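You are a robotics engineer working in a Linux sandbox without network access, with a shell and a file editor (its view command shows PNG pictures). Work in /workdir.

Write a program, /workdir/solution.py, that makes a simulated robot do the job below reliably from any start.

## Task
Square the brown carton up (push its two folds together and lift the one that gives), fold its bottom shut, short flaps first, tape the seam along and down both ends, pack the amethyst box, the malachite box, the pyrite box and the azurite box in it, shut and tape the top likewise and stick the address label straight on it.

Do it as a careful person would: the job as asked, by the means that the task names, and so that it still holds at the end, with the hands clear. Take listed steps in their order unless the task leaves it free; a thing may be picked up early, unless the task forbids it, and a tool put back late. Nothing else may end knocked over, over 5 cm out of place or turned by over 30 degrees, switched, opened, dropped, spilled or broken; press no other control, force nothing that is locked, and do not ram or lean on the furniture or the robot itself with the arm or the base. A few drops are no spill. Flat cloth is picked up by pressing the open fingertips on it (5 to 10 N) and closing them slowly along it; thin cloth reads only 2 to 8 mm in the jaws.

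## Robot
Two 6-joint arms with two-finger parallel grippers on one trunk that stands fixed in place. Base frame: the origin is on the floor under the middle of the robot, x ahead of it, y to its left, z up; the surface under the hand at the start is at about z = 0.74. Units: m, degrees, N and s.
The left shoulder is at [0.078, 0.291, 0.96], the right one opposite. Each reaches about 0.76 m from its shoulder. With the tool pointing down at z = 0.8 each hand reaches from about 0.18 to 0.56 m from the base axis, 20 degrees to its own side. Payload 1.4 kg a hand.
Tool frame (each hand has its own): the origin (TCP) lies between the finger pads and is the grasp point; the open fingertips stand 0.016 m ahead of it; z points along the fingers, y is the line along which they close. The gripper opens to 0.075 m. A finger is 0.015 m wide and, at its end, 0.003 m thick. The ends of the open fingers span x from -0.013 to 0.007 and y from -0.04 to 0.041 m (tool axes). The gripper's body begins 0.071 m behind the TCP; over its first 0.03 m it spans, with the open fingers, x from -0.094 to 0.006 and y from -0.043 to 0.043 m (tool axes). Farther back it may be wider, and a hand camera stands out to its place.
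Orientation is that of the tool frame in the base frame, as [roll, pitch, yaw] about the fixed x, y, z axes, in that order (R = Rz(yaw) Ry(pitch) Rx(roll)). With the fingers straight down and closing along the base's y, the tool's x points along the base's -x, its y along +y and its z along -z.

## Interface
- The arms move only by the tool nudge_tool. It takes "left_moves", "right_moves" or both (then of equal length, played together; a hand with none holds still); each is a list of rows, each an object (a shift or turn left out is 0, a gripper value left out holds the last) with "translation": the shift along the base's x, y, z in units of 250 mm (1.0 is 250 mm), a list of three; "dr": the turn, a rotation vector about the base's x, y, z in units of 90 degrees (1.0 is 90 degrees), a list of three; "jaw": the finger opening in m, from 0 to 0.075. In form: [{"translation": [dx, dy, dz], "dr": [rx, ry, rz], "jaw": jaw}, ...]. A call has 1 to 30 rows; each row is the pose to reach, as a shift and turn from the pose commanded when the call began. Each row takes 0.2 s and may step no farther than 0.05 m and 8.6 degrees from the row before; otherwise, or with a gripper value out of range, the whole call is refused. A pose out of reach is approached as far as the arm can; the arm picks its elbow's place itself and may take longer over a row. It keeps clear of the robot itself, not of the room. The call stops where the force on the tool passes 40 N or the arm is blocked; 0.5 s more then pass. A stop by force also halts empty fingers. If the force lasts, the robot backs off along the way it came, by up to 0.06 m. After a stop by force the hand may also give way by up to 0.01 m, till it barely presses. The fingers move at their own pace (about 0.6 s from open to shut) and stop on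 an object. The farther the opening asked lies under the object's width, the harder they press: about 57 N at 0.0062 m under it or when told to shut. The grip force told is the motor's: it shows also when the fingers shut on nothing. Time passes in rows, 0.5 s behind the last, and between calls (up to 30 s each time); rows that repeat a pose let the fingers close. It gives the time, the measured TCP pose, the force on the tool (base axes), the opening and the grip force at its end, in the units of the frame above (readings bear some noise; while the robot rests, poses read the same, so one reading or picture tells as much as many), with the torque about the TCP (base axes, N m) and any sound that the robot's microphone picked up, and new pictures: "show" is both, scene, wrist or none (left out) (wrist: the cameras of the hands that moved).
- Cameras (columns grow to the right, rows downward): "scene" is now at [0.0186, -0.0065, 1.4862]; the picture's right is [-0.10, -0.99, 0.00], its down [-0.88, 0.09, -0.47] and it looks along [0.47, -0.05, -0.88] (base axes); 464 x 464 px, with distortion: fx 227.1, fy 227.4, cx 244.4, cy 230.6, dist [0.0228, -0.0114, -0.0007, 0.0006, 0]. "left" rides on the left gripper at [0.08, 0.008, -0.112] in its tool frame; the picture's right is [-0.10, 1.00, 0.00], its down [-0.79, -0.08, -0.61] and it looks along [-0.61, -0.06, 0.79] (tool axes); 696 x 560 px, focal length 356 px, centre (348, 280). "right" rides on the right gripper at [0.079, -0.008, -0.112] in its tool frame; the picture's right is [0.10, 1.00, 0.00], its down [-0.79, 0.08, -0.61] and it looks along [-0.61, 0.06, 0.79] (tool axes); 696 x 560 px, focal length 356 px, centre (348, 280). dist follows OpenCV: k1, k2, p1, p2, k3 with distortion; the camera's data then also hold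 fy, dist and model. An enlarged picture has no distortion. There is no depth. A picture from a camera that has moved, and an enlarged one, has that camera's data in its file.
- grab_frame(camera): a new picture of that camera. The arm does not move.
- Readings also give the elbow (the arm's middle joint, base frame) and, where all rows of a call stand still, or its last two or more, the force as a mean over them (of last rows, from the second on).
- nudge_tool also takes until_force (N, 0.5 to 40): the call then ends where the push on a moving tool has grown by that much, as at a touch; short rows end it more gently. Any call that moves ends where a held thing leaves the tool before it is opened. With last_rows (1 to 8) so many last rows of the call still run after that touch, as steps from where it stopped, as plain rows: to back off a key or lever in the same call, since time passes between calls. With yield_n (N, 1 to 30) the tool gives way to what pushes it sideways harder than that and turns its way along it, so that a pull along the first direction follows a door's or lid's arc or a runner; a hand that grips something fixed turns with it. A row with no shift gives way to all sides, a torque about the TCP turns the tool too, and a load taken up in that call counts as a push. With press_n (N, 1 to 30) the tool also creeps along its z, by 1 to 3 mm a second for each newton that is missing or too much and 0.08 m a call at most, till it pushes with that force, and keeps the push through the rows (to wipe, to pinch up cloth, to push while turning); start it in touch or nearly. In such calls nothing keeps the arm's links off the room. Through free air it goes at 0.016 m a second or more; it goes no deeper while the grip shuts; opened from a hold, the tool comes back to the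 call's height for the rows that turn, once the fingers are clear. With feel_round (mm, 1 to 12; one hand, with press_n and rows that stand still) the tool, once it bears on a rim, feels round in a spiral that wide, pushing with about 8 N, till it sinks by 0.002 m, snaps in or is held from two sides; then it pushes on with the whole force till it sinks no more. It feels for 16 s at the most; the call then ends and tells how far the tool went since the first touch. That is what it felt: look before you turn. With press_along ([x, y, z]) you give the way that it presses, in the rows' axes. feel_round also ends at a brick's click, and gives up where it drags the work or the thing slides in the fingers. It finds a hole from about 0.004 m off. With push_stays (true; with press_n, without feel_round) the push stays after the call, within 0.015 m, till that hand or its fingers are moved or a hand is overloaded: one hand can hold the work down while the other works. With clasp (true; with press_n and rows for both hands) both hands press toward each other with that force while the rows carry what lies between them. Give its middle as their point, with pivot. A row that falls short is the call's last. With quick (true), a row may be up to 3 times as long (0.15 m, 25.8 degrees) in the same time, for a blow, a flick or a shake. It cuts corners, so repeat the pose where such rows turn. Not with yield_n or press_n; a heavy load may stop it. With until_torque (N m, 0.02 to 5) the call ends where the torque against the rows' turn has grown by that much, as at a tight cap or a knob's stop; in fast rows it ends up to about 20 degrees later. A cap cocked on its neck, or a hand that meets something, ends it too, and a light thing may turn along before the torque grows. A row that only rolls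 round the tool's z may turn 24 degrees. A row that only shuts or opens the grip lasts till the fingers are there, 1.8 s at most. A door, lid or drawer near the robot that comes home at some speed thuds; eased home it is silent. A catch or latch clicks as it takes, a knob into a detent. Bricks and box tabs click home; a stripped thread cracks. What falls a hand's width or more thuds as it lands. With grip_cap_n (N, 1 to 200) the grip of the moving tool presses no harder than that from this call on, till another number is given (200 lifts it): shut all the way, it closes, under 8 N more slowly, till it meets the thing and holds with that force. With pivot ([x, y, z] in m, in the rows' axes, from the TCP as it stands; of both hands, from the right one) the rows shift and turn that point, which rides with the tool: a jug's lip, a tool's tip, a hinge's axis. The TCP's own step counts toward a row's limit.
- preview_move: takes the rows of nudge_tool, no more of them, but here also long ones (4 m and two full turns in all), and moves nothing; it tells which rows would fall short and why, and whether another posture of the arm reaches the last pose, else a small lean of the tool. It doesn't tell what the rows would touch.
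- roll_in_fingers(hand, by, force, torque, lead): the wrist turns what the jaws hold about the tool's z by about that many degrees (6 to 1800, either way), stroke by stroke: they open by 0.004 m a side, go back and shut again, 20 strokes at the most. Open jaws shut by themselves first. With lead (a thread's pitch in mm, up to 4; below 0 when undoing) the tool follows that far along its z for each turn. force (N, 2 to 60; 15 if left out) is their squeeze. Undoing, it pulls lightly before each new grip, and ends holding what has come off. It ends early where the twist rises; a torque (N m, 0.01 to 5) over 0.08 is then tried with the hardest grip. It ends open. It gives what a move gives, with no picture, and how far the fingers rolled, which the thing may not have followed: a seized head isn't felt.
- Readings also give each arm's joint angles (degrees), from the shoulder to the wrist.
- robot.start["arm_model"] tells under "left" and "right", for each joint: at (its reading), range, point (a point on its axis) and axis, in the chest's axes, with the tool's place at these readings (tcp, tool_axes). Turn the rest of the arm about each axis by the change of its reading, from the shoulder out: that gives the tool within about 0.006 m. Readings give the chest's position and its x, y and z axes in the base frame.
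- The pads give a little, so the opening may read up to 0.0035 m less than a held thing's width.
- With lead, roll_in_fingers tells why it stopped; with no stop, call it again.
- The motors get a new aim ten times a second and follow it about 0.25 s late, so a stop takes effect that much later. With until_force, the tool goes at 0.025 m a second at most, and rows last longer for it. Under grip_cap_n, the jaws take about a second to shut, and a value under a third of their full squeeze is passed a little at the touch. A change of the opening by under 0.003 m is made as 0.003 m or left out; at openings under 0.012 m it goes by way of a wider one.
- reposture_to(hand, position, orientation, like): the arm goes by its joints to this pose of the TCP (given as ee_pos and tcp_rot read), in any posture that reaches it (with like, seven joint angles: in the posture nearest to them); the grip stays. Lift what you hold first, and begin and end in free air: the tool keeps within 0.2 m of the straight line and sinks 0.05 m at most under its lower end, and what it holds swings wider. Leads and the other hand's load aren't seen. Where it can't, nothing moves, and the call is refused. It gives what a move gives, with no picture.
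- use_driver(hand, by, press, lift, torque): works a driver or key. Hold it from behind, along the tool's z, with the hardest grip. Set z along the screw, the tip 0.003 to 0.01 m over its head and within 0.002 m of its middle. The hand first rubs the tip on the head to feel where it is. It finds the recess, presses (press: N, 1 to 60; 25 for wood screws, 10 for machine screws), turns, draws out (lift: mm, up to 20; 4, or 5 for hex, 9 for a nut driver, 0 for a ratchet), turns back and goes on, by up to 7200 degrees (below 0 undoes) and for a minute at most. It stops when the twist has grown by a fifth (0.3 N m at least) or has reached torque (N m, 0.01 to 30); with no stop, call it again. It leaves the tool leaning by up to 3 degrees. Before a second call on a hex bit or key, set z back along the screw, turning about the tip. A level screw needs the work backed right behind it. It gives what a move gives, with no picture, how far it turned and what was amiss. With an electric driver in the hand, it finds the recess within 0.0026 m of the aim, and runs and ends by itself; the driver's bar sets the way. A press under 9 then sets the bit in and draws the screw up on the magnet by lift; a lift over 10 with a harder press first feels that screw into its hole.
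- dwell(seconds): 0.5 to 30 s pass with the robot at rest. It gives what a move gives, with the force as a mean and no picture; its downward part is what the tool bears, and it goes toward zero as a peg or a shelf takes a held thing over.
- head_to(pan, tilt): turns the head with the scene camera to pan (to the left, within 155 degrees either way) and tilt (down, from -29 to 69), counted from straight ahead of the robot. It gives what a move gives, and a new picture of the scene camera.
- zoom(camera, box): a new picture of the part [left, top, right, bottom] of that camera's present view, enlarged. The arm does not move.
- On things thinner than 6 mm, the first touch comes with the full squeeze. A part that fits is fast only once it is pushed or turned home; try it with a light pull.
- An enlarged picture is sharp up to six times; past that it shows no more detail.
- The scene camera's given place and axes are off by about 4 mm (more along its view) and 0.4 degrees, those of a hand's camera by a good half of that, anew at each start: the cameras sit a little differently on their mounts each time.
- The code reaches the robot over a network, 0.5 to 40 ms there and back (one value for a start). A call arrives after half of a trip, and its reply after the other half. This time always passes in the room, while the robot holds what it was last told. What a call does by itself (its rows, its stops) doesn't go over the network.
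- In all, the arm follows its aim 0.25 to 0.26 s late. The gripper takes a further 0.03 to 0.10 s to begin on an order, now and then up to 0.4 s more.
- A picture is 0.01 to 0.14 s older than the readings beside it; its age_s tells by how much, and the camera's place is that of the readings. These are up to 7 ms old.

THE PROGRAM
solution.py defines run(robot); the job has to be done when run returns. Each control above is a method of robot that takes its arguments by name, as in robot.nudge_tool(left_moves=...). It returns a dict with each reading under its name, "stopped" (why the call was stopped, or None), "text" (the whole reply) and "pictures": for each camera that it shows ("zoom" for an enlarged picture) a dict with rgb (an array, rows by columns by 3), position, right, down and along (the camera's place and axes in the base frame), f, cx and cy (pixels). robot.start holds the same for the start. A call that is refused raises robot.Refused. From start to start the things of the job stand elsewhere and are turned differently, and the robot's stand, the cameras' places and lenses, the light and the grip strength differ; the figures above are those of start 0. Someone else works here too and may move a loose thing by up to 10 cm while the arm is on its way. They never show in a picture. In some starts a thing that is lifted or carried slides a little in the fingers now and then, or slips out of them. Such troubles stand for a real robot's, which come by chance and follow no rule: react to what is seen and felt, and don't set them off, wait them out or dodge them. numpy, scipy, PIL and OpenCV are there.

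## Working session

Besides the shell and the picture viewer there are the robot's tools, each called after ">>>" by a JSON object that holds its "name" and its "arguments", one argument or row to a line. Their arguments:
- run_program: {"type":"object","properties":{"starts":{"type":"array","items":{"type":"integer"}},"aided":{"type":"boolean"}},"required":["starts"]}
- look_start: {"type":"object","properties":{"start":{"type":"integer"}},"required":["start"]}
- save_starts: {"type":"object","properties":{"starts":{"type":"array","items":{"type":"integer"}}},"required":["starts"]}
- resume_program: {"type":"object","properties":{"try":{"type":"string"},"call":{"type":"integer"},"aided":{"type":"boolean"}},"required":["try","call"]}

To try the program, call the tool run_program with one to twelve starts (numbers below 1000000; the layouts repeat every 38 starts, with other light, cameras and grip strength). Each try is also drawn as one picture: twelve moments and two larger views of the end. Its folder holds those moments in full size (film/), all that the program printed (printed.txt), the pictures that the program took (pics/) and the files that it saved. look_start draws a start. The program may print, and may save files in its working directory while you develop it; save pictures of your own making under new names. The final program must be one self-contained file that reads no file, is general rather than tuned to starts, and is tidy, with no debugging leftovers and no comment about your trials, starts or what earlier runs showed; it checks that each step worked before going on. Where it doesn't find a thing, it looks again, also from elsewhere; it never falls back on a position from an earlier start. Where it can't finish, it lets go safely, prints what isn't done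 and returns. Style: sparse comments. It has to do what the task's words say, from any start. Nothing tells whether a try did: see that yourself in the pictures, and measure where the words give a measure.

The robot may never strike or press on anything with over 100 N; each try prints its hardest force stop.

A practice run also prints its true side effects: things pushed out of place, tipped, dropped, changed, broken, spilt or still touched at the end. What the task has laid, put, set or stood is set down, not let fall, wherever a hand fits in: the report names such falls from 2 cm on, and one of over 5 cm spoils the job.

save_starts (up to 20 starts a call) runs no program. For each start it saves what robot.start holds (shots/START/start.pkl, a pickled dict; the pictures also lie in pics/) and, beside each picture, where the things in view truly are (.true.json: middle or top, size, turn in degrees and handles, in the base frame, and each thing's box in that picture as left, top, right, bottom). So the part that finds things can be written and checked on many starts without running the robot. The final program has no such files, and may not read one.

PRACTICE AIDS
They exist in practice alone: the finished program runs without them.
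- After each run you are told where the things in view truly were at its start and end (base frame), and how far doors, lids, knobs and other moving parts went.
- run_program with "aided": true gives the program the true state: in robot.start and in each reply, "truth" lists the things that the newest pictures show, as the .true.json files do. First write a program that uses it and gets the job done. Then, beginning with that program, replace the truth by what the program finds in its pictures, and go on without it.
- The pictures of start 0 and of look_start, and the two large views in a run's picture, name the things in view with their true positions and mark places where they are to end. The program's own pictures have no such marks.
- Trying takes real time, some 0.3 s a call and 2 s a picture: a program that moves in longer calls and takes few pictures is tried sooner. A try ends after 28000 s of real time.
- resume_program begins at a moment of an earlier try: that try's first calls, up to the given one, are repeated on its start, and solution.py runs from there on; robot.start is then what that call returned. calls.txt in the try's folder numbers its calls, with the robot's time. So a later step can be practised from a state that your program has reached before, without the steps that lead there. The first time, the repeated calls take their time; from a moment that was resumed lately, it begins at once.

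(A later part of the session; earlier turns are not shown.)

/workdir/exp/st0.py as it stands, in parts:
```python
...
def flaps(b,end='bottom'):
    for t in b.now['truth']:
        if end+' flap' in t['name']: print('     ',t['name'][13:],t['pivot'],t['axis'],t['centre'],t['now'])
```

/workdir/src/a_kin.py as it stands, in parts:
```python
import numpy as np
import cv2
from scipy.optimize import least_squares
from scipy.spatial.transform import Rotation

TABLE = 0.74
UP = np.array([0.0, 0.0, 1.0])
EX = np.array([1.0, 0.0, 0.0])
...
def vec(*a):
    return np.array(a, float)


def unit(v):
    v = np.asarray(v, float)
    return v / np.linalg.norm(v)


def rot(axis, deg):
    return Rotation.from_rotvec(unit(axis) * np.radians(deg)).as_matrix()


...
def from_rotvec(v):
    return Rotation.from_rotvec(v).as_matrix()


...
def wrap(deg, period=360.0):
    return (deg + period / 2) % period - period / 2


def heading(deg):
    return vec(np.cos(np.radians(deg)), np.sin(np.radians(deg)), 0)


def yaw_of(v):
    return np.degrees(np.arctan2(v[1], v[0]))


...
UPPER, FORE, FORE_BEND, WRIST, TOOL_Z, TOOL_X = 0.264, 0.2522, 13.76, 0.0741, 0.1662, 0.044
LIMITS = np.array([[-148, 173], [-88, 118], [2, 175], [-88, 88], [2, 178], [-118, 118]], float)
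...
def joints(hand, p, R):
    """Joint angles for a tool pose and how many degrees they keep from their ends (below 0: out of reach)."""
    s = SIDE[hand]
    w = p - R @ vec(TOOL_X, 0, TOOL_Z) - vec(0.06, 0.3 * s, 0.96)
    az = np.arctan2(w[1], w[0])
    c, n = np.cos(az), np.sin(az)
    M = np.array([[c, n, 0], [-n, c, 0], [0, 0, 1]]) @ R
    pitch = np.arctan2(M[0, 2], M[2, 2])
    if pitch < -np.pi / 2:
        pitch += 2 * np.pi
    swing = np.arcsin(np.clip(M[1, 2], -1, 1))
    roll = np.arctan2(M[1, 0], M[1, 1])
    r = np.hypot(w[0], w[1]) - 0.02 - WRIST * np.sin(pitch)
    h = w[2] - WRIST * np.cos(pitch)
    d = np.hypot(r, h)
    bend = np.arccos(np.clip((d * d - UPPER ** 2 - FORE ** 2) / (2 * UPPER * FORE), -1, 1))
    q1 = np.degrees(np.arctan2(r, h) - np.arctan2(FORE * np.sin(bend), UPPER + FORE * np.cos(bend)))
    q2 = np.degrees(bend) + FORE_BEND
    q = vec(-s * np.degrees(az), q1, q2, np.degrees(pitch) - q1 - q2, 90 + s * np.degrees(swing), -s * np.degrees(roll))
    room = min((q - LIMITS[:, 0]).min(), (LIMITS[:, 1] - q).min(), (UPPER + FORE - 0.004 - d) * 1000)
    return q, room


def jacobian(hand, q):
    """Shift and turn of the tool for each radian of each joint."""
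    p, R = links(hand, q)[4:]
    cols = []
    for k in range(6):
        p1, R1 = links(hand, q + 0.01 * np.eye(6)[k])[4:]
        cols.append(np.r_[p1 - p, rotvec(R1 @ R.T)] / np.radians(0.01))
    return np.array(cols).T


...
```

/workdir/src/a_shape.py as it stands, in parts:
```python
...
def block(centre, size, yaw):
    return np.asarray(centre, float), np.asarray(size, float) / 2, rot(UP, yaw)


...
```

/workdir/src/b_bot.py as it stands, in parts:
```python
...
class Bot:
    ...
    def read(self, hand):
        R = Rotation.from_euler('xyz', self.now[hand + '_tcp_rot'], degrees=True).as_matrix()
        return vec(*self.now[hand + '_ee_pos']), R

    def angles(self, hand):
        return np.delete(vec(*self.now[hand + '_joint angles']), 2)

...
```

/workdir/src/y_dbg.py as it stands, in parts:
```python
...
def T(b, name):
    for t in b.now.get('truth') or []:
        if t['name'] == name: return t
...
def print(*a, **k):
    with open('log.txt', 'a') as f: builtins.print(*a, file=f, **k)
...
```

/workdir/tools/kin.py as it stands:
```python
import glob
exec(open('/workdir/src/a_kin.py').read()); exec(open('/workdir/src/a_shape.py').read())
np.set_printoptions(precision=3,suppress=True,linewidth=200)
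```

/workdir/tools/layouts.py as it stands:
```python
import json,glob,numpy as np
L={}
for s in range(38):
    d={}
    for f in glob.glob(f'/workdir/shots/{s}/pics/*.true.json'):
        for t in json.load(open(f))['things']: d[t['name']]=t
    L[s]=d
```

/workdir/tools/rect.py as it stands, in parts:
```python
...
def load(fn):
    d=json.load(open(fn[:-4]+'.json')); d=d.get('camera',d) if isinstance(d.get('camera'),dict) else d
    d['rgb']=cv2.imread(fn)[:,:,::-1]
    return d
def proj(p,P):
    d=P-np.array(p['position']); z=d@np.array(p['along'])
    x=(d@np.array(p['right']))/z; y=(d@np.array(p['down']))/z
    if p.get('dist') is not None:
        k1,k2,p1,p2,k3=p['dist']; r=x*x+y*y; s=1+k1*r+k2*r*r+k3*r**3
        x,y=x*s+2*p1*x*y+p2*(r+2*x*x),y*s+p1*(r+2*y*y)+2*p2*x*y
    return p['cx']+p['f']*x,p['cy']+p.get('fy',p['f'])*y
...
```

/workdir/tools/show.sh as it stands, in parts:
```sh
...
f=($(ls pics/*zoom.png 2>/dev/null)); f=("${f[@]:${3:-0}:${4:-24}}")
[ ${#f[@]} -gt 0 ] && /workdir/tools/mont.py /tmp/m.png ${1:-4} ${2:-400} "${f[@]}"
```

```bash
cd /workdir && mkdir -p old && cp -r src old/src0 && cp -r exp old/exp0 && python3 - <<'EOF'
import pickle,glob
for f in sorted(glob.glob('/workdir/runs/*/survey.pkl')):
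    d=pickle.load(open(f,'rb')); T={}
    for t in d['truth']+sum([z[1] for z in d['zooms']],[]): T[t['name']]=t
    g=T.get('red tape gun'); c=T.get('brown carton')
    print(f.split('/')[-2],g and (g['centre'],g['yaw']),c and (c['centre'],c['yaw']))
print(g); print(T['brown carton back wall']); print(T['brown carton left top flap']); print(T['label feeder']); print({k:(v.shape if hasattr(v,'shape') else v) for k,v in d['zooms'][0][0].items()})
EOF
cut -c1-150 runs/043_start4/log.txt runs/044_start4/log.txt | grep -v '^      C' | head -30
```

```text
006_start14 None ([0.501, -0.168, 0.742], -95.0)
006_start7 ([0.479, -0.491, 0.769], 34.0) None
048_start0 None ([0.355, -0.125, 0.742], -83.0)
048_start1 None ([0.452, -0.073, 0.742], -83.0)
048_start2 None ([0.508, -0.002, 0.742], -87.0)
048_start3 None ([0.435, -0.104, 0.742], -101.0)
None
[ 0.4155 -0.165   0.907 ] [ 0.9991 -0.0419  0.    ]
(-0.013, 7, 0, 0, 16) -> roller [-13.  -1.  21.] F [ 0.1 -0.1  4.3] (163.0, 74)
(-0.039, 1.5, 0, 0, 0) -> roller [-45.   5.  22.] F [ 1.   0.7 -1.2] (75.0, 91)
(-0.065, 7, 0.024, 0, 0) -> roller [-68.  26.  19.] F [ 0.3 -0.1  4.7] (75.0, 91)
(-0.092, 7, 0, 28, 0) -> roller [-95.  -1.  19.] F [-0.7 -0.1  3.1] (108.0, 91)
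[0] t=214.7 |l tip[369 295 983] e[1 -3 -3] a1 F[1 0 0] w38 |r tip[425 -334 1150] e[-3 -1 -47] a8 F[1 1 -4] w22 
(-0.013, 7, 0, 0, 11) -> roller [-17.   1.  20.] F [0.2 0.5 4.5] (155.0, 79)
(-0.039, 2.5, 0, 0, 0) -> roller [-44.   5.  21.] F [0.8 0.7 0. ] (75.0, 91)
(-0.065, 7, 0.018, 0, 0) -> roller [-68.  20.  19.] F [ 0.6 -0.7  5.4] (78.0, 91)
(-0.092, 7, 0, 20, 0) -> roller [-96.   1.  20.] F [-0.6  0.   2.7] (99.0, 91)
[1] t=241.1 |l tip[369 295 984] e[1 -3 -2] a1 F[-0 -1 -1] w38 |r tip[425 -335 1153] e[-4 -1 -44] a8 F[0 -1 -7] w22 
(-0.013, 7, 0, 0, 7) -> roller [-14.  -0.  20.] F [-0.9 -1.5  3.8] (147.0, 83)
(-0.039, 3.5, 0, 0, 0) -> roller [-44.   5.  21.] F [0.9 0.3 1.2] (78.0, 91)
(-0.065, 7, 0.013, 0, 0) -> roller [-69.  14.  19.] F [ 0.1 -0.1  4.6] (80.0, 91)
(-0.092, 7, 0, 14, 0) -> roller [-97.   1.  20.] F [-1.7  1.2  3.5] (95.0, 91)
[2] t=267.9 |l tip[369 295 984] e[1 -3 -2] a1 F[1 0 -1] w38 |r tip[424 -335 1150] e[-4 -2 -46] a8 F[-1 2 -7] w22 
(-0.013, 7, 0, 0, 4) -> roller [-16.   1.  20.] F [-0.5 -0.5  4.9] (125.0, 87)
(-0.039, 5, 0, 0, 0) -> roller [-43.   3.  20.] F [-1.1  0.1  2.6] (79.0, 91)
(-0.065, 7, 0.009, 0, 0) -> roller [-69.  11.  19.] F [-0.4 -0.1  3.7] (78.0, 91)
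(-0.092, 7, 0, 8, 0) -> roller [-96.   2.  20.] F [1.6 1.4 3.8] (90.0, 90)
[3] t=294.9 |l tip[369 295 984] e[1 -3 -2] a1 F[-0 -0 -0] w38 |r tip[424 -334 1150] e[-4 -1 -46] a8 F[-2 2 -5] w22 
[ 0.4155 -0.167   0.907 ] [ 0.9422  0.335  -0.    ]
[clasp] t=331.2 |l tip[366 -69 802] e[-4 19 -18] a5 F[-1 2 1] w0 |r tip[435 -273 797] e[7 -12 -6] a3 F[-0 -3 0] w0 
       mid [ 0.415  -0.1655  0.859 ] e [-0.33  0.94 -0.  ] a [ 0.  0. -1.]
[lift] t=333.2 |l tip[365 -67 884] e[-4 18 -24] a5 F[0 2 -2] w0 |r tip[433 -272 883] e[3 -10 -11] a3 F[1 -3 -2] w0 
       mid [ 0.369  -0.1775  0.8145] e [-0.31  0.95  0.02] a [0.3621 0.0905 0.9278]
[mid] t=334.5 |l tip[397 -31 887] e[-2 14 -18] a4 F[-0 3 -1] w0 |r tip[397 -245 889] e[2 -8 -7] a2 F[2 -4 -1] w0 
       mid [ 0.3965 -0.1365  0.812 ] e [-0.    1.    0.02] a [-0.1017 -0.0113  0.9947]
[-25] t=336.3 |l tip[399 -32 893] e[-1 13 -11] a3 F[-1 3 -1] w0 |r tip[396 -246 890] e[0 -8 -7] a2 F[-1 -1 -0] w0 
       mid [ 0.387  -0.1365  0.816 ] e [0.01 1.   0.03] a [ 0.0341 -0.0341  0.9988]Traceback (most recent call last):
  File "<stdin>", line 7, in <module>
KeyError: 'brown carton back wall'
```

```bash
cd /workdir && python3 - <<'EOF'
import pickle,glob,numpy as np,cv2
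rows=[]
for s in (0,2):
    d=pickle.load(open(f'/workdir/runs/048_start{s}/survey.pkl','rb'))
    rows.append(np.hstack([cv2.resize(p['rgb'],(400,400),interpolation=cv2.INTER_AREA) for p in [d['scene']]+[z[0] for z in d['zooms']]]))
    print([t['name'].replace('brown carton','C') for t in d['truth']],[len(z[1]) for z in d['zooms']])
print({k:(v.shape if hasattr(v,'shape') and v.size>9 else v) for k,v in d['zooms'][0][0].items()})
cv2.imwrite('/tmp/m.png',np.vstack(rows)[:,:,::-1])
EOF
```

```text
['C', 'amethyst box', 'C inside', 'malachite box', 'pyrite box', 'azurite box', 'address label', 'C back bottom flap', 'C back wall'] [9, 9, 9]
['C', 'amethyst box', 'C inside', 'malachite box', 'pyrite box', 'azurite box', 'address label'] [7, 7, 7]
{'position': array([ 0.0225, -0.0121,  1.4908]), 'right': array([-0.174 , -0.9847,  0.    ]), 'down': array([-0.835 ,  0.1475, -0.5301]), 'along': array([ 0.522 , -0.0922, -0.848 ]), 'f': 737.4, 'cx': 482.3, 'cy': 183.2, 'age_s': 0.039, 'rgb': (464, 464, 3)}
```

View /tmp/m.png

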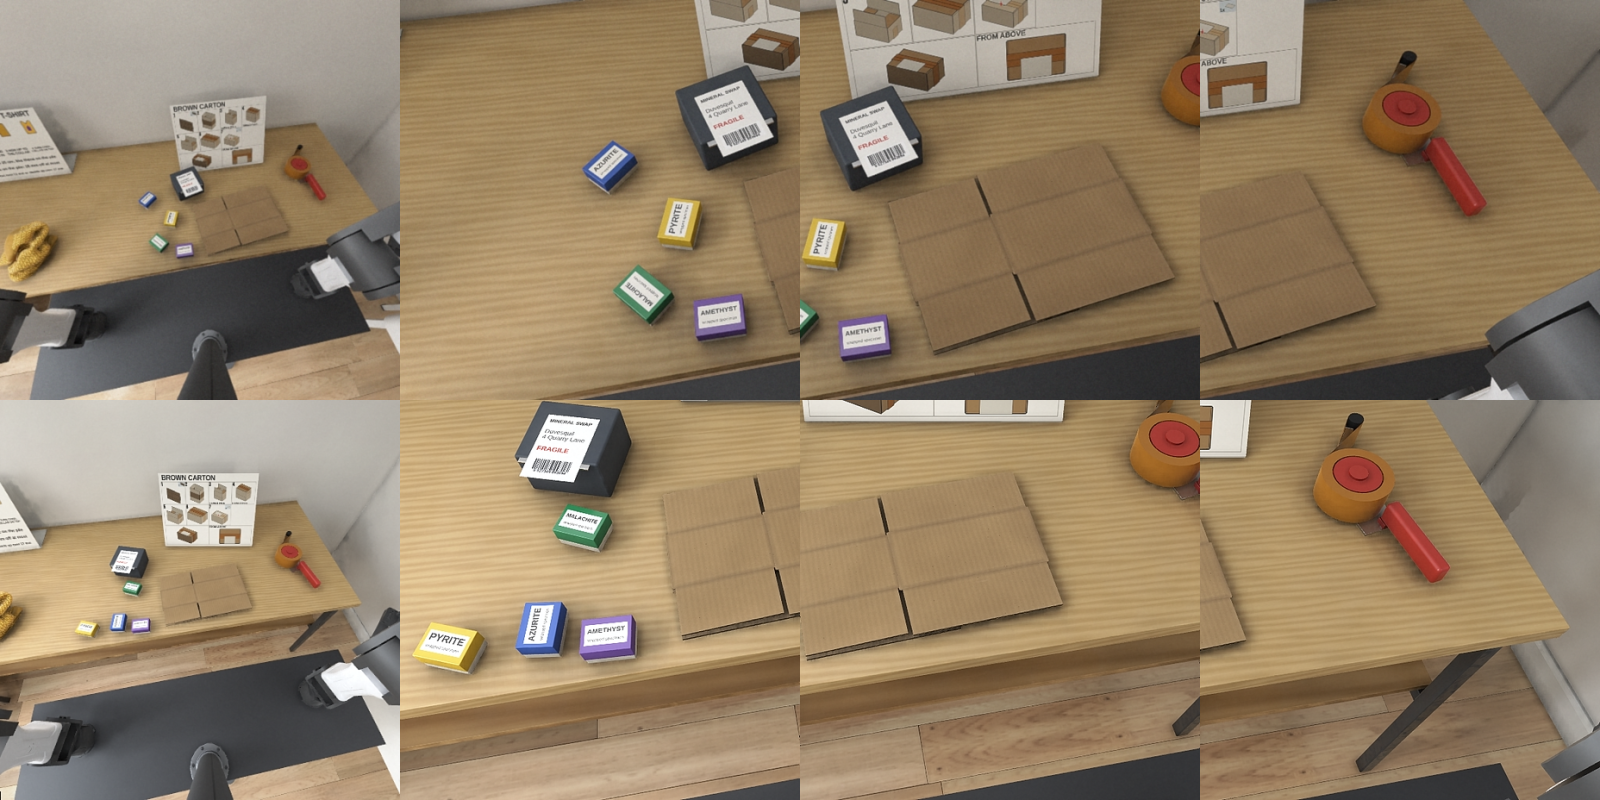

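```bash
cd /workdir && cat > /tmp/c.py <<'EOF'
import sys; sys.path.insert(0,'/workdir/tools')
from rect import *
import pickle
exec(open('/workdir/tools/kin.py').read())
exec(open('/workdir/tools/layouts.py').read())
np.set_printoptions(precision=2,suppress=True,linewidth=200)
def samp(p,P):
    u,v=proj(p,P); ok=(u>0)&(u<463)&(v>0)&(v<463); return p['rgb'][v[ok].round().astype(int),u[ok].round().astype(int)].astype(float)
def feat(c): l=np.log(c+4); return np.stack([l[...,0]-l[...,1],l[...,1]-l[...,2],l[...,1]],-1)
out={k:[] for k in ('table','tsd','carton','amethyst box','malachite box','pyrite box','azurite box','label')}
for s,d in L.items():
    if 'brown carton' not in d: continue
    p=load(f'/workdir/shots/{s}/pics/000_scene.png')
    X,Y=np.meshgrid(np.arange(0.38,0.6,0.01),np.arange(0.05,0.6,0.01)); P=np.stack([X,Y,0*X+0.74],-1).reshape(-1,3)
    f=feat(samp(p,P)); f=f[(f[:,1]>0.2)&(f[:,0]>0.05)]; t=np.median(f,0); out['table'].append(t); out['tsd'].append(np.median(abs(f-t),0)*1.5)
    C=d['brown carton']; mid=vec(*C['centre'])+heading(C['yaw'])*0.07
    P=np.array([mid+heading(C['yaw'])*a+heading(C['yaw']+90)*b for a in np.arange(-0.16,0.16,0.01) for b in np.arange(-0.1,0.1,0.01)])
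    f=feat(samp(p,P)); f=f[(f[:,1]>0.2)&(f[:,0]>0.08)]
    if len(f)>40: out['carton'].append(np.median(f,0)-t)
    for n in list(out)[3:7]:
        b=d[n]; P=np.array([vec(*b['centre'][:2],0.774)+heading(b['yaw'])*a+heading(b['yaw']+90)*c for a in (-0.02,-0.01,0,0.01,0.02) for c in (-0.019,0.019)])
        f=feat(samp(p,P))-t; out[n].append(np.median(f,0))
    b=d['address label']; P=np.array([vec(*b['centre'])+heading(b['yaw'])*a+heading(b['yaw']+90)*c for a in (-0.02,-0.01,0,0.01,0.02) for c in (-0.01,0,0.01,0.02)]); f=feat(samp(p,P))-t; out['label'].append(f[np.argsort(f[:,2])[-4]])
for k,v in out.items(): v=np.array(v); print(k.ljust(14),np.percentile(v,5,0),np.median(v,0),np.percentile(v,95,0))
ims=[]
for f in ('048_start0','048_start1','048_start2','048_start3','006_start7','006_start14'):
    d=pickle.load(open(f'/workdir/runs/{f}/survey.pkl','rb')); F=feat(cv2.GaussianBlur(d['zooms'][1][0]['rgb'].astype('f4'),(0,0),1.2)); m=np.median(F.reshape(-1,3),0)
    ims.append(np.vstack([cv2.resize(np.clip(128+(g)*k,0,255).astype('u1'),(300,300),interpolation=cv2.INTER_AREA) for g,k in ((F[...,0]-m[0],1200),(F[...,1]-m[1],500))]))
cv2.imwrite('/tmp/m.png',np.hstack(ims))
EOF
python3 /tmp/c.py
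```

```text
table          [0.13 0.29 4.76] [0.19 0.35 5.05] [0.26 0.41 5.27]
tsd            [0.01 0.02 0.06] [0.02 0.03 0.12] [0.03 0.04 0.21]
carton         [ 0.03 -0.04 -0.54] [ 0.04  0.   -0.3 ] [ 0.07  0.04 -0.06]
amethyst box   [-0.04 -0.79 -0.77] [ 0.03 -0.64 -0.38] [ 0.14 -0.38 -0.1 ]
malachite box  [-0.64 -0.12 -0.4 ] [-0.45 -0.06 -0.14] [-0.21  0.03  0.14]
pyrite box     [-0.13 -0.05 -0.19] [-0.05  0.21  0.14] [-0.02  0.38  0.33]
azurite box    [-0.35 -0.76 -0.95] [-0.25 -0.58 -0.35] [-0.16 -0.33  0.03]
label          [-0.22 -0.37  0.24] [-0.17 -0.32  0.41] [-0.13 -0.28  0.54]
```

View /tmp/m.png

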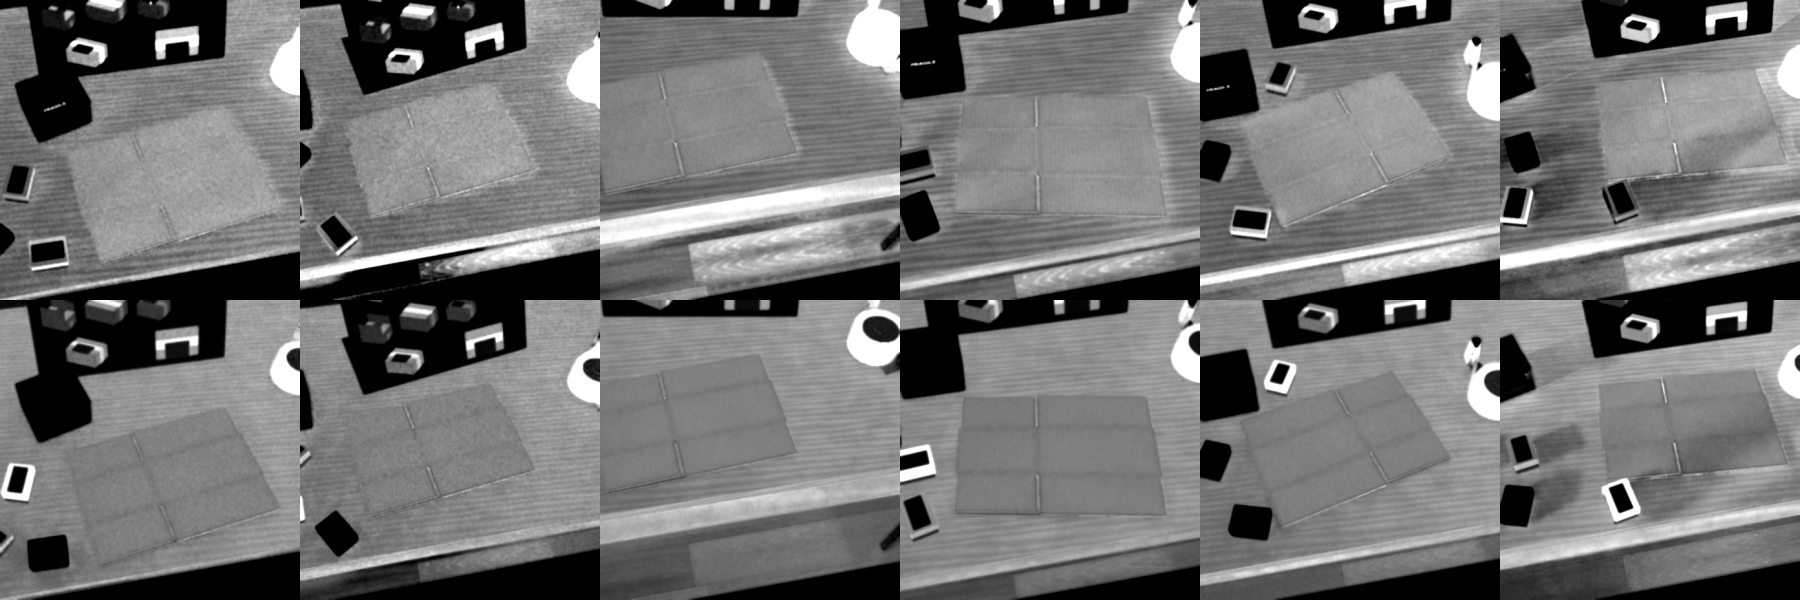

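```bash
cd /workdir && python3 - <<'EOF'
s=open('src/a_kin.py').read()
s=s.replace('''import numpy as np
import cv2
from scipy.optimize import least_squares
from scipy.spatial.transform import Rotation
''','''"""Erects a carton, tapes its bottom, packs four boxes, tapes its top and labels it."""
import itertools
from dataclasses import dataclass, replace

import cv2
import numpy as np
from scipy.spatial.transform import Rotation
''')
s=s.replace('''def rot(axis, deg):
    return Rotation.from_rotvec(unit(axis) * np.radians(deg)).as_matrix()
''','''def cos(deg):
    return np.cos(np.radians(deg))


def sin(deg):
    return np.sin(np.radians(deg))


def rot(axis, deg):
    x, y, z = axis
    K = np.array([[0, -z, y], [z, 0, -x], [-y, x, 0]])
    return np.eye(3) + sin(deg) * K + (1 - cos(deg)) * K @ K
''')
s=s.replace('''    return vec(np.cos(np.radians(deg)), np.sin(np.radians(deg)), 0)
''','''    return vec(cos(deg), sin(deg), 0)


def level(p, z=0.0):
    return vec(p[0], p[1], z)


def apart(p, q):
    return np.hypot(p[0] - q[0], p[1] - q[1])
''')
s=s.replace('''def jacobian(hand, q):''','''def room(hand, pose):
    return joints(hand, pose[0], pose[1])[1]


def jacobian(hand, q):''')
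s=s.replace('''    room = min((q - LIMITS[:, 0]).min(), (LIMITS[:, 1] - q).min(), (UPPER + FORE - 0.004 - d) * 1000)
    return q, room''','''    return q, min((q - LIMITS[:, 0]).min(), (LIMITS[:, 1] - q).min(), (UPPER + FORE - 0.004 - d) * 1000)''')
open('src/a_kin.py','w').write(s)
EOF
cat > src/c_things.py <<'EOF'


# ------------------------------------------------------------------ things

LENGTH, WIDTH, WALL, FLAP, CARD = 0.213, 0.143, 0.096, 0.07, 0.004
BOX = vec(0.062, 0.046, 0.034)
LABEL, LABEL_Z = vec(0.114, 0.076, 0.001), 0.815
GUN_Z = 0.769
ROLL, ROLLER, HANDLE = vec(0.037, 0.0075, 0), vec(0.142, -0.051, 0), vec(-0.093, -0.017, 0)
ROLLER_RADIUS = 0.0115


@dataclass(frozen=True, eq=False)
class Thing:
    """Something that lies on the table; parts() are cuboids about its middle, x along its yaw."""
    centre: np.ndarray
    yaw: float

    @property
    def ahead(self):
        return heading(self.yaw)

    @property
    def right(self):
        return heading(self.yaw - 90)

    def place(self, local):
        return self.centre + np.asarray(local) @ rot(UP, self.yaw).T

    def blocks(self):
        return [(self.place(c), half, rot(UP, self.yaw) @ R) for c, half, R in self.bulk()]

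    def bulk(self):
        return self.parts()

    def marks(self):
        return []

    def differs(self, other, shift, turn):
        return apart(self.centre, other.centre) > shift or abs(wrap(self.yaw - other.yaw)) > turn


def rectangle(x, y, z):
    corners = [vec(x, y, z), vec(-x, y, z), vec(-x, -y, z), vec(x, -y, z)]
    return list(zip(corners, corners[1:] + corners[:1]))


def circle(centre, radius):
    points = [centre + heading(a) * radius for a in range(0, 361, 15)]
    return list(zip(points, points[1:]))


class Box(Thing):
    def parts(self):
        return [block(UP * (TABLE + BOX[2] / 2), BOX, 0)]

    def marks(self):
        return rectangle(0.026, 0.0145, TABLE + BOX[2])


class Label(Thing):
    """The label on its feeder; it overhangs at its back end."""

    def parts(self):
        return [block(UP * LABEL_Z, LABEL, 0)]

    def bulk(self):
        return self.parts() + [block((0.026, 0, TABLE + 0.0375), (0.118, 0.12, 0.075), 0)]


class Gun(Thing):
    def parts(self):
        return [block(HANDLE + UP * GUN_Z, (0.12, 0.022, 0.026), 0)]

    def marks(self):
        return circle(ROLL + UP * 0.794, 0.055) + circle(ROLL + UP * 0.795, 0.036)

    def bulk(self):
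        roll = [block(ROLL + UP * GUN_Z, (0.112, 0.047, 0.058), a) for a in (0, 45, 90, 135)]
        return self.parts() + roll + [block((0.125, -0.025, GUN_Z), (0.08, 0.08, 0.058), 0)]


@dataclass(frozen=True, eq=False)
class Carton(Thing):
    """Flat or lying, its open ends point along its yaw; standing, its long walls face that way."""
    stance: str = 'flat'
    turned: bool = False
    shear: float = 90.0
    flaps: tuple = (0.0, 0.0, 0.0, 0.0)

    @property
    def hinge(self):
        return {'bottom up': 0.907, 'upright': 0.839}[self.stance]

    def at(self, right=0.0, ahead=0.0, up=0.0):
        """A point counted from the middle between the hinges of the upper long flaps."""
        return self.place((ahead, -right, self.hinge + up))

    def parts(self):
        if self.stance == 'flat':
            return [block(UP * (TABLE + 0.0055), (WALL + 2 * FLAP, 0.353, 0.011), 0)]
        if self.stance == 'lying':
            slant = vec(0, cos(self.shear) * (1 if self.turned else -1), sin(self.shear)) * WIDTH
            near = [vec(0, y, TABLE + CARD / 2) for y in (LENGTH / 2, -LENGTH / 2)]
            return tube([near[0], near[1], near[1] + slant, near[0] + slant], EX, (0, 0, 0, 0), (0, 0, 0, 0))
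        corners = [vec(x * WIDTH / 2, y * LENGTH / 2, self.hinge - 0.0485) for x, y in ((-1, 1), (-1, -1), (1, -1), (1, 1))]
        return tube(corners, UP, self.flaps, (0, 0, 0, 0) if self.stance == 'bottom up' else (90, 90, 90, 90))

    def marks(self):
        if self.stance != 'flat':
            return []
        y, z = -0.035 if self.turned else 0.035, TABLE + 0.011
        return [(vec(x * 0.05, y + d, z), vec(x * 0.114, y + d, z)) for x in (1, -1) for d in (0.003, -0.003)]

    def bulk(self):
        corners = np.array([c + R @ (half * s) for c, half, R in self.parts() for s in CORNERS])
        low, high = corners.min(axis=0), corners.max(axis=0)
        return [block((low + high) / 2, high - low, 0)]


CORNERS = np.array(list(itertools.product((1.0, -1.0), repeat=3)))
NEAR, RIGHT, FAR, LEFT = range(4)


def tube(corners, axis, upper, lower):
    """The four walls between these corners, each followed by its two flaps at the given angles."""
    parts = []
    for k in range(4):
        p, q = corners[k], corners[(k + 1) % 4]
        along, middle, half = unit(q - p), (p + q) / 2, np.linalg.norm(q - p) / 2
        inward = np.cross(axis, along)
        inward = inward * np.sign(inward @ (np.mean(corners, axis=0) - middle))
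        reach = 0.0485 if k % 2 == 0 else 0.0445
        parts.append((middle, vec(half, CARD / 2, WALL / 2), np.column_stack([along, inward, axis])))
        for out, angle in ((axis, upper[k]), (-axis, lower[k])):
            way = out * cos(angle) + inward * sin(angle)
            parts.append((middle + out * reach + way * FLAP / 2, vec(half - 0.003, CARD / 2, FLAP / 2),
                          np.column_stack([along, np.cross(way, along), way])))
    return parts
EOF
cat > src/d_eye.py <<'EOF'


# ------------------------------------------------------------------ vision

class Picture:
    """An undistorted picture; shade holds balls (middles, radii) that may hide things in it."""

    def __init__(self, data, shade=None):
        self.eye = vec(*data['position'])
        self.axes = np.array([data['right'], data['down'], data['along']], float)
        self.f, self.cx, self.cy = data['f'], data['cx'], data['cy']
        self.rgb = data['rgb'].astype(np.float32)
        self.shade = shade
        self.slopes = {}
        log = np.log(cv2.GaussianBlur(self.rgb, (0, 0), 0.8) + 4)
        red, yellow, light = log[..., 0] - log[..., 1], log[..., 1] - log[..., 2], log[..., 1]
        wood = (red > 0.04) & (red < 0.4) & (yellow > 0.17) & (yellow < 0.62) & (light > 3.8)
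        wood = wood if wood.mean() > 0.02 else light > 0
        # Wood and card set the white balance: grey things come out at 0, 0.
        self.red = red - np.median(red[wood]) + 0.19
        self.yellow = yellow - np.median(yellow[wood]) + 0.35
        self.light = light - np.median(light[wood])

    def pixel(self, P):
        d = (np.asarray(P) - self.eye) @ self.axes.T
        z = np.maximum(d[..., 2], 1e-3)
        return np.stack([self.cx + self.f * d[..., 0] / z, self.cy + self.f * d[..., 1] / z], axis=-1)

    def point(self, pixels, z):
        pixels = np.asarray(pixels, float)
        u, v = (pixels[..., 0] - self.cx) / self.f, (pixels[..., 1] - self.cy) / self.f
        ray = np.stack([u, v, np.ones_like(u)], axis=-1) @ self.axes
        return self.eye + ray * ((z - self.eye[2]) / np.minimum(ray[..., 2], -1e-3))[..., None]

    def scale(self, P):
        return self.f / max((np.asarray(P) - self.eye) @ self.axes[2], 0.05)

    def sample(self, image, P):
        uv = self.pixel(P).astype(np.float32)
        flat = uv.reshape(-1, uv.shape[-2], 2)
        out = np.concatenate([cv2.remap(image, flat[i:i + 30000], None, cv2.INTER_LINEAR) for i in range(0, len(flat), 30000)])
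        return out.reshape(uv.shape[:-1] + image.shape[2:])

    def shows(self, P, parts=()):
        """Which points are inside the picture and hidden neither by the arms nor by these cuboids."""
        uv = self.pixel(P)
        seen = (uv > 3).all(axis=1) & (uv < np.array(self.rgb.shape[1::-1]) - 4).all(axis=1)
        sight = self.eye - P
        if self.shade is not None:
            middles, radii = self.shade
            d = middles[None] - P[:, None]
            t = np.clip(np.einsum('nmk,nk->nm', d, sight) / (sight ** 2).sum(axis=1)[:, None], 0, 1)
            seen &= (np.linalg.norm(d - t[..., None] * sight[:, None], axis=2) > radii).all(axis=1)
        for centre, half, R in parts:
            start, way, half = (P - centre) @ R, sight @ R + 1e-12, np.maximum(half - 0.0004, 1e-5)
            t0, t1 = (-half - start) / way, (half - start) / way
            seen &= np.maximum(np.minimum(t0, t1).max(axis=1), 0) >= np.maximum(t0, t1).min(axis=1)
        return seen

    def edges(self, blur):
        """The colour structure tensor, scaled so that a step of any width reads as its height."""
        blur = round(max(blur, 0.7) * 2) / 2
        if blur not in self.slopes:
            tones = np.dstack([self.light, 0.8 * self.yellow, 2.5 * (self.red - 0.45 * self.yellow)]).astype(np.float32)
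            tones = cv2.GaussianBlur(tones, (0, 0), blur) * np.float32(2.5 * np.hypot(blur, 1.1))
            gy, gx = np.gradient(tones, axis=(0, 1))
            self.slopes[blur] = np.dstack([(gx * gx).sum(axis=2), (gx * gy).sum(axis=2), (gy * gy).sum(axis=2)])
        return self.slopes[blur]

    def mask(self, colour):
        r, y, light = self.red, self.yellow, self.light
        return {'amethyst': lambda: (y < -0.16) & (r > 0.06),
                'azurite': lambda: (y < -0.2) & (r < -0.08) & (r < -0.25 * y - 0.16),
                'malachite': lambda: (r < -0.18) & (y > 0.06),
                'pyrite': lambda: (y > 0.52) & (r < 0.3 * y),
                'red': lambda: (r > 0.5) & (y < 0.4 * r),
                'white': lambda: (np.hypot(r, y) < 0.15) & (light > -0.15)}[colour]()


def blobs(mask, least):
    contours = cv2.findContours(mask.astype(np.uint8), cv2.RETR_EXTERNAL, cv2.CHAIN_APPROX_NONE)[0]
    return [c[:, 0] for c in contours if len(c) >= least]


def footprint(pic, outline, z):
    """Middle, yaw, length and width of the least rectangle round an outline that lies at this height."""
    (x, y), (a, b), yaw = cv2.minAreaRect(pic.point(outline, z)[:, :2].astype(np.float32) * 1000)
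    return vec(x, y, 0) / 1000, wrap(yaw + 90 * (b > a), 180), max(a, b) / 1000, min(a, b) / 1000


def cuboid_edges(centre, half, R):
    corners = centre + (CORNERS * half) @ R.T
    return [(corners[i], corners[j]) for i, j in itertools.combinations(range(8), 2)
            if np.abs(CORNERS[i] - CORNERS[j]).sum() == 2 and np.linalg.norm(corners[i] - corners[j]) > 0.006]


def dots(lines, pitch):
    """Points along the lines, and the direction at each."""
    points, ways = [], []
    for p, q in lines:
        n = max(1, round(np.linalg.norm(q - p) / pitch))
        points.append(p + np.outer((np.arange(n) + 0.5) / n, q - p))
        ways.append(np.tile(unit(q - p), (n, 1)))
    return np.vstack(points), np.vstack(ways)


def outline(pic, thing, pitch, chosen=slice(None)):
    """Dots on those edges of a thing that the picture can show, in the thing's own axes."""
    parts = thing.parts()
    points, ways = dots([e for part in parts[chosen] for e in cuboid_edges(*part)] + thing.marks(), pitch)
    seen = pic.shows(thing.place(points), [(thing.place(c), half, rot(UP, thing.yaw) @ R) for c, half, R in parts])
    return points[seen], ways[seen]


def evidence(pic, P, ways, blur, shifts):
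    """For each shift, how well (0 to 1) the picture has edges along the ways at the points."""
    along = pic.pixel(P + ways * 0.002) - pic.pixel(P)
    tx, ty = (along / np.linalg.norm(along, axis=1, keepdims=True)).T
    J = pic.sample(pic.edges(blur * pic.scale(P.mean(axis=0))), P[None] + shifts[:, None])
    across = J[..., 0] * ty * ty - 2 * J[..., 1] * tx * ty + J[..., 2] * tx * tx
    step = np.sqrt(np.maximum(across - 2 * (J[..., 0] + J[..., 2] - across), 0))
    return (step / (step + 0.1)).mean(axis=1)


def fit(pic, thing, reach=0.012, swing=6.0, rise=0.0):
    """Shifts and turns a thing till its edges match the picture; gives it with its score."""
    size = max(np.linalg.norm(half[:2]) for _, half, _ in thing.bulk())
    score = 0.0
    for step in (size / 30, size / 80, size / 250):
        points, ways = outline(pic, thing, size / 12)
        if len(points) < 12:
            return thing, 0.0
        turn = np.degrees(step / size) * 1.3
        line, lift, yaws = (np.arange(-np.ceil(a / b), np.ceil(a / b) + 0.5) * b
                            for a, b in ((reach, step), (rise, step * 2), (swing, turn)))
        shifts = np.stack(np.meshgrid(line, line, lift), axis=-1).reshape(-1, 3)
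        scores = np.array([evidence(pic, thing.centre + points @ rot(UP, thing.yaw + a).T,
                                    ways @ rot(UP, thing.yaw + a).T, step * 0.7, shifts) for a in yaws])
        i, j = np.unravel_index(scores.argmax(), scores.shape)
        thing, score = replace(thing, centre=thing.centre + shifts[j], yaw=thing.yaw + yaws[i]), scores[i, j]
        reach, swing, rise = step * 1.2, turn * 1.2, rise and step * 2
    return thing, score


def best_fit(tries, least):
    thing, score = max(tries, key=lambda t: t[1], default=(None, 0))
    return thing if score >= least else None


def on_table(P):
    return 0.12 < P[0] < 0.8 and -0.8 < P[1] < 0.62


def find_flat(pics):
    """The flat carton, by the two dark slots between its upper flaps."""
    tries = []
    for pic in pics:
        size = int(0.011 * pic.scale((0.4, -0.15, TABLE))) | 1
        dark = cv2.morphologyEx(pic.light, cv2.MORPH_BLACKHAT, np.ones((size, size), np.uint8))
        for slot in blobs((dark > 0.3) & (pic.yellow > 0.15), 30):
            middle, yaw, length, width = footprint(pic, slot, TABLE + 0.011)
            if 0.04 < length < 0.085 and width < 0.012 and on_table(middle):
                for end, turned in itertools.product((1, -1), (False, True)):
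                    centre = middle - rot(UP, yaw) @ vec(0.082 * end, -0.035 if turned else 0.035, 0)
                    tries.append(fit(pic, Carton(centre, yaw, 'flat', turned), 0.012, 4))
    return best_fit(tries, 0.4)


def find_box(pics, name, rise=0.0):
    tries = []
    for pic in pics:
        lid = cv2.morphologyEx(pic.mask(name).astype(np.uint8), cv2.MORPH_CLOSE, np.ones((5, 5), np.uint8))
        for blob in blobs(lid, 60):
            middle, yaw, length, width = footprint(pic, blob, TABLE + BOX[2] - 0.004)
            if 0.045 < length < 0.095 and 0.03 < width < 0.075 and on_table(middle):
                tries += [fit(pic, Box(middle, yaw + a), 0.009, 14, rise) for a in ((0, 90) if length < width * 1.15 else (0,))]
    return best_fit(tries, 0.45)


def find_label(pics):
    tries = []
    for pic in pics:
        size = int(0.008 * pic.scale((0.55, 0.15, LABEL_Z))) | 1
        kernel = cv2.getStructuringElement(cv2.MORPH_ELLIPSE, (size, size))
        paper = np.zeros(pic.light.shape, np.uint8)
        cv2.fillPoly(paper, blobs(pic.mask('white'), 60), 1)
        for blob in blobs(cv2.morphologyEx(paper, cv2.MORPH_OPEN, kernel), 60):
            middle, yaw, length, width = footprint(pic, blob, LABEL_Z)
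            if abs(length - LABEL[0]) < 0.02 and abs(width - LABEL[1]) < 0.015 and on_table(middle):
                tries.append(fit(pic, Label(middle, yaw), 0.006, 4))
    return best_fit(tries, 0.5)


def find_gun(pics):
    """The tape gun, by its red hub and its red handle."""
    tries = []
    for pic in pics:
        reds = blobs(cv2.morphologyEx(pic.mask('red').astype(np.uint8), cv2.MORPH_OPEN, np.ones((7, 7), np.uint8)), 60)
        hubs = [f[0] for f in (footprint(pic, r, 0.795) for r in reds) if 0.055 < f[3] and f[2] < 0.09]
        handles = [f[0] for f in (footprint(pic, r, GUN_Z) for r in reds) if 0.1 < f[2] < 0.17 and f[3] < 0.06]
        for hub, handle in itertools.product(hubs, handles):
            if abs(apart(hub, handle) - apart(ROLL, HANDLE)) < 0.025:
                yaw = yaw_of(hub - handle) - yaw_of(ROLL - HANDLE)
                tries.append(fit(pic, Gun(hub - rot(UP, yaw) @ ROLL, yaw), 0.006, 5))
    return best_fit(tries, 0.3)
EOF
cat > tools/vis.py <<'EOF'
import glob,pickle,time,sys,json
exec(''.join(open(f).read() for f in sorted(glob.glob('/workdir/src/[a-x]*.py'))))
np.set_printoptions(precision=4,suppress=True,linewidth=200)
def draw(pic,things,k=1.0,pitch=0.006):
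    im=cv2.resize(np.clip(pic.rgb,0,255).astype('u1'),None,fx=k,fy=k,interpolation=cv2.INTER_CUBIC)
    for t in things:
        if t is None: continue
        for u,v in pic.pixel(t.place(outline(pic,t,pitch)[0])): cv2.circle(im,(int(((u+.5)*k-.5)*8),int(((v+.5)*k-.5)*8)),5,(0,255,255),-1,cv2.LINE_AA,3)
    return im
def sheet(ims,cols,w=None,fn='/tmp/m.png'):
    h0,w0=ims[0].shape[:2]; w=w or w0; ims=[cv2.resize(i,(w,w*h0//w0),interpolation=cv2.INTER_AREA) for i in ims]
    while len(ims)%cols: ims.append(ims[0]*0)
    cv2.imwrite(fn,np.vstack([np.hstack(ims[i:i+cols]) for i in range(0,len(ims),cols)])[:,:,::-1])
EOF
cat > /tmp/c.py <<'EOF'
exec(open('/workdir/tools/vis.py').read())
_bf=best_fit
def best_fit(tries,least):
    global sc; sc=sorted([round(float(t[1]),2) for t in tries])[::-1][:4]; return _bf(tries,least)
ims=[]
for f in sorted(glob.glob('/workdir/runs/*/survey.pkl')):
    d=pickle.load(open(f,'rb')); T={t['name']:t for t in d['truth']}; pics=[Picture(z[0]) for z in d['zooms']]
    out=[]; t0=time.time(); s=f.split('/')[-2]
    for n,fn in [('brown carton',find_flat),('address label',find_label),('red tape gun',find_gun)]+[(k+' box',lambda p,k=k:find_box(p,k)) for k in ('amethyst','azurite','malachite','pyrite')]:
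        r=fn(pics); out.append(r); t=T.get(n); e=''
        if r and t:
            c=vec(*t['centre'])+(heading(t['yaw'])*0.07 if n=='brown carton' else 0); e=f"{np.round((r.centre-c)[:2]*1000)} {wrap(r.yaw-t['yaw'],90):.1f}"
        elif r: e=f'@{np.round(r.centre[:2],3)} {r.yaw:.0f}'
        s+=f' | {n[:5]} {e} {sc if n[0]=="b" else sc[:1]}'
    print(s,round(time.time()-t0,1))
    if 'start0' in f: ims+=[draw(p,out,1.3) for p in pics]
sheet(ims,3)
EOF
python3 /tmp/c.py
```

```text
006_start14 | brown @[ 0.487 -0.234] -4 [0.72, 0.61, 0.56, 0.52] | addre [-13.   2.] 0.5 [0.92] | red t @[ 0.515 -0.524] 3 [0.74] | ameth [-11.   0.] 0.2 [0.84] | azuri [-12.   1.] 1.3 [0.77] | malac [-12.   1.] 1.3 [0.82] | pyrit [-9.  0.] -0.9 [0.8] 1.1
006_start7 | brown @[ 0.458 -0.144] 13 [0.58, 0.43, 0.41, 0.33] | addre [-1. -5.] -0.1 [0.9] | red t [ 0. -9.] 1.8 [0.79] | ameth [-2. -5.] 1.2 [0.79] | azuri [-1. -5.] -0.8 [0.77] | malac [-3. -5.] 1.0 [0.78] | pyrit [-0. -5.] 0.4 [0.73] 0.7
048_start0 | brown [5. 3.] 0.9 [0.53, 0.45, 0.37, 0.31] | addre [3. 1.] 0.2 [0.92] | red t @[ 0.534 -0.537] 5 [0.76] | ameth [7. 1.] -1.0 [0.82] | azuri [ 2. -0.] -1.6 [0.74] | malac [6. 0.] -0.4 [0.81] | pyrit [5. 2.] -0.5 [0.73] 0.6
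048_start1 | brown [-4. -0.] 0.1 [0.56, 0.48, 0.48, 0.42] | addre [-7. -1.] 0.4 [0.87] | red t @[ 0.517 -0.537] 3 [0.76] | ameth [-3. -1.] -0.2 [0.82] | azuri [-5. -2.] 0.8 [0.74] | malac [-6. -1.] -1.5 [0.8] | pyrit [-4. -2.] 1.9 [0.74] 0.7
048_start2 | brown [7. 5.] 0.2 [0.66, 0.61, 0.61, 0.51] | addre [11.  6.] 0.6 [0.89] | red t @[ 0.599 -0.492] 11 [0.79] | ameth [8. 5.] -0.1 [0.8] | azuri [8. 5.] -0.5 [0.77] | malac [10.  5.] -0.1 [0.81] | pyrit [9. 6.] -0.0 [0.74] 0.7
048_start3 | brown [ 7. -7.] 0.0 [0.61, 0.48, 0.41, 0.39] | addre [10. -5.] 0.1 [0.89] | red t @[ 0.555 -0.532] 22 [0.8] | ameth [ 7. -5.] -0.1 [0.8] | azuri [ 8. -5.] -0.4 [0.8] | malac [ 7. -6.] -0.7 [0.83] | pyrit [ 8. -6.] -0.1 [0.82] 0.7
```

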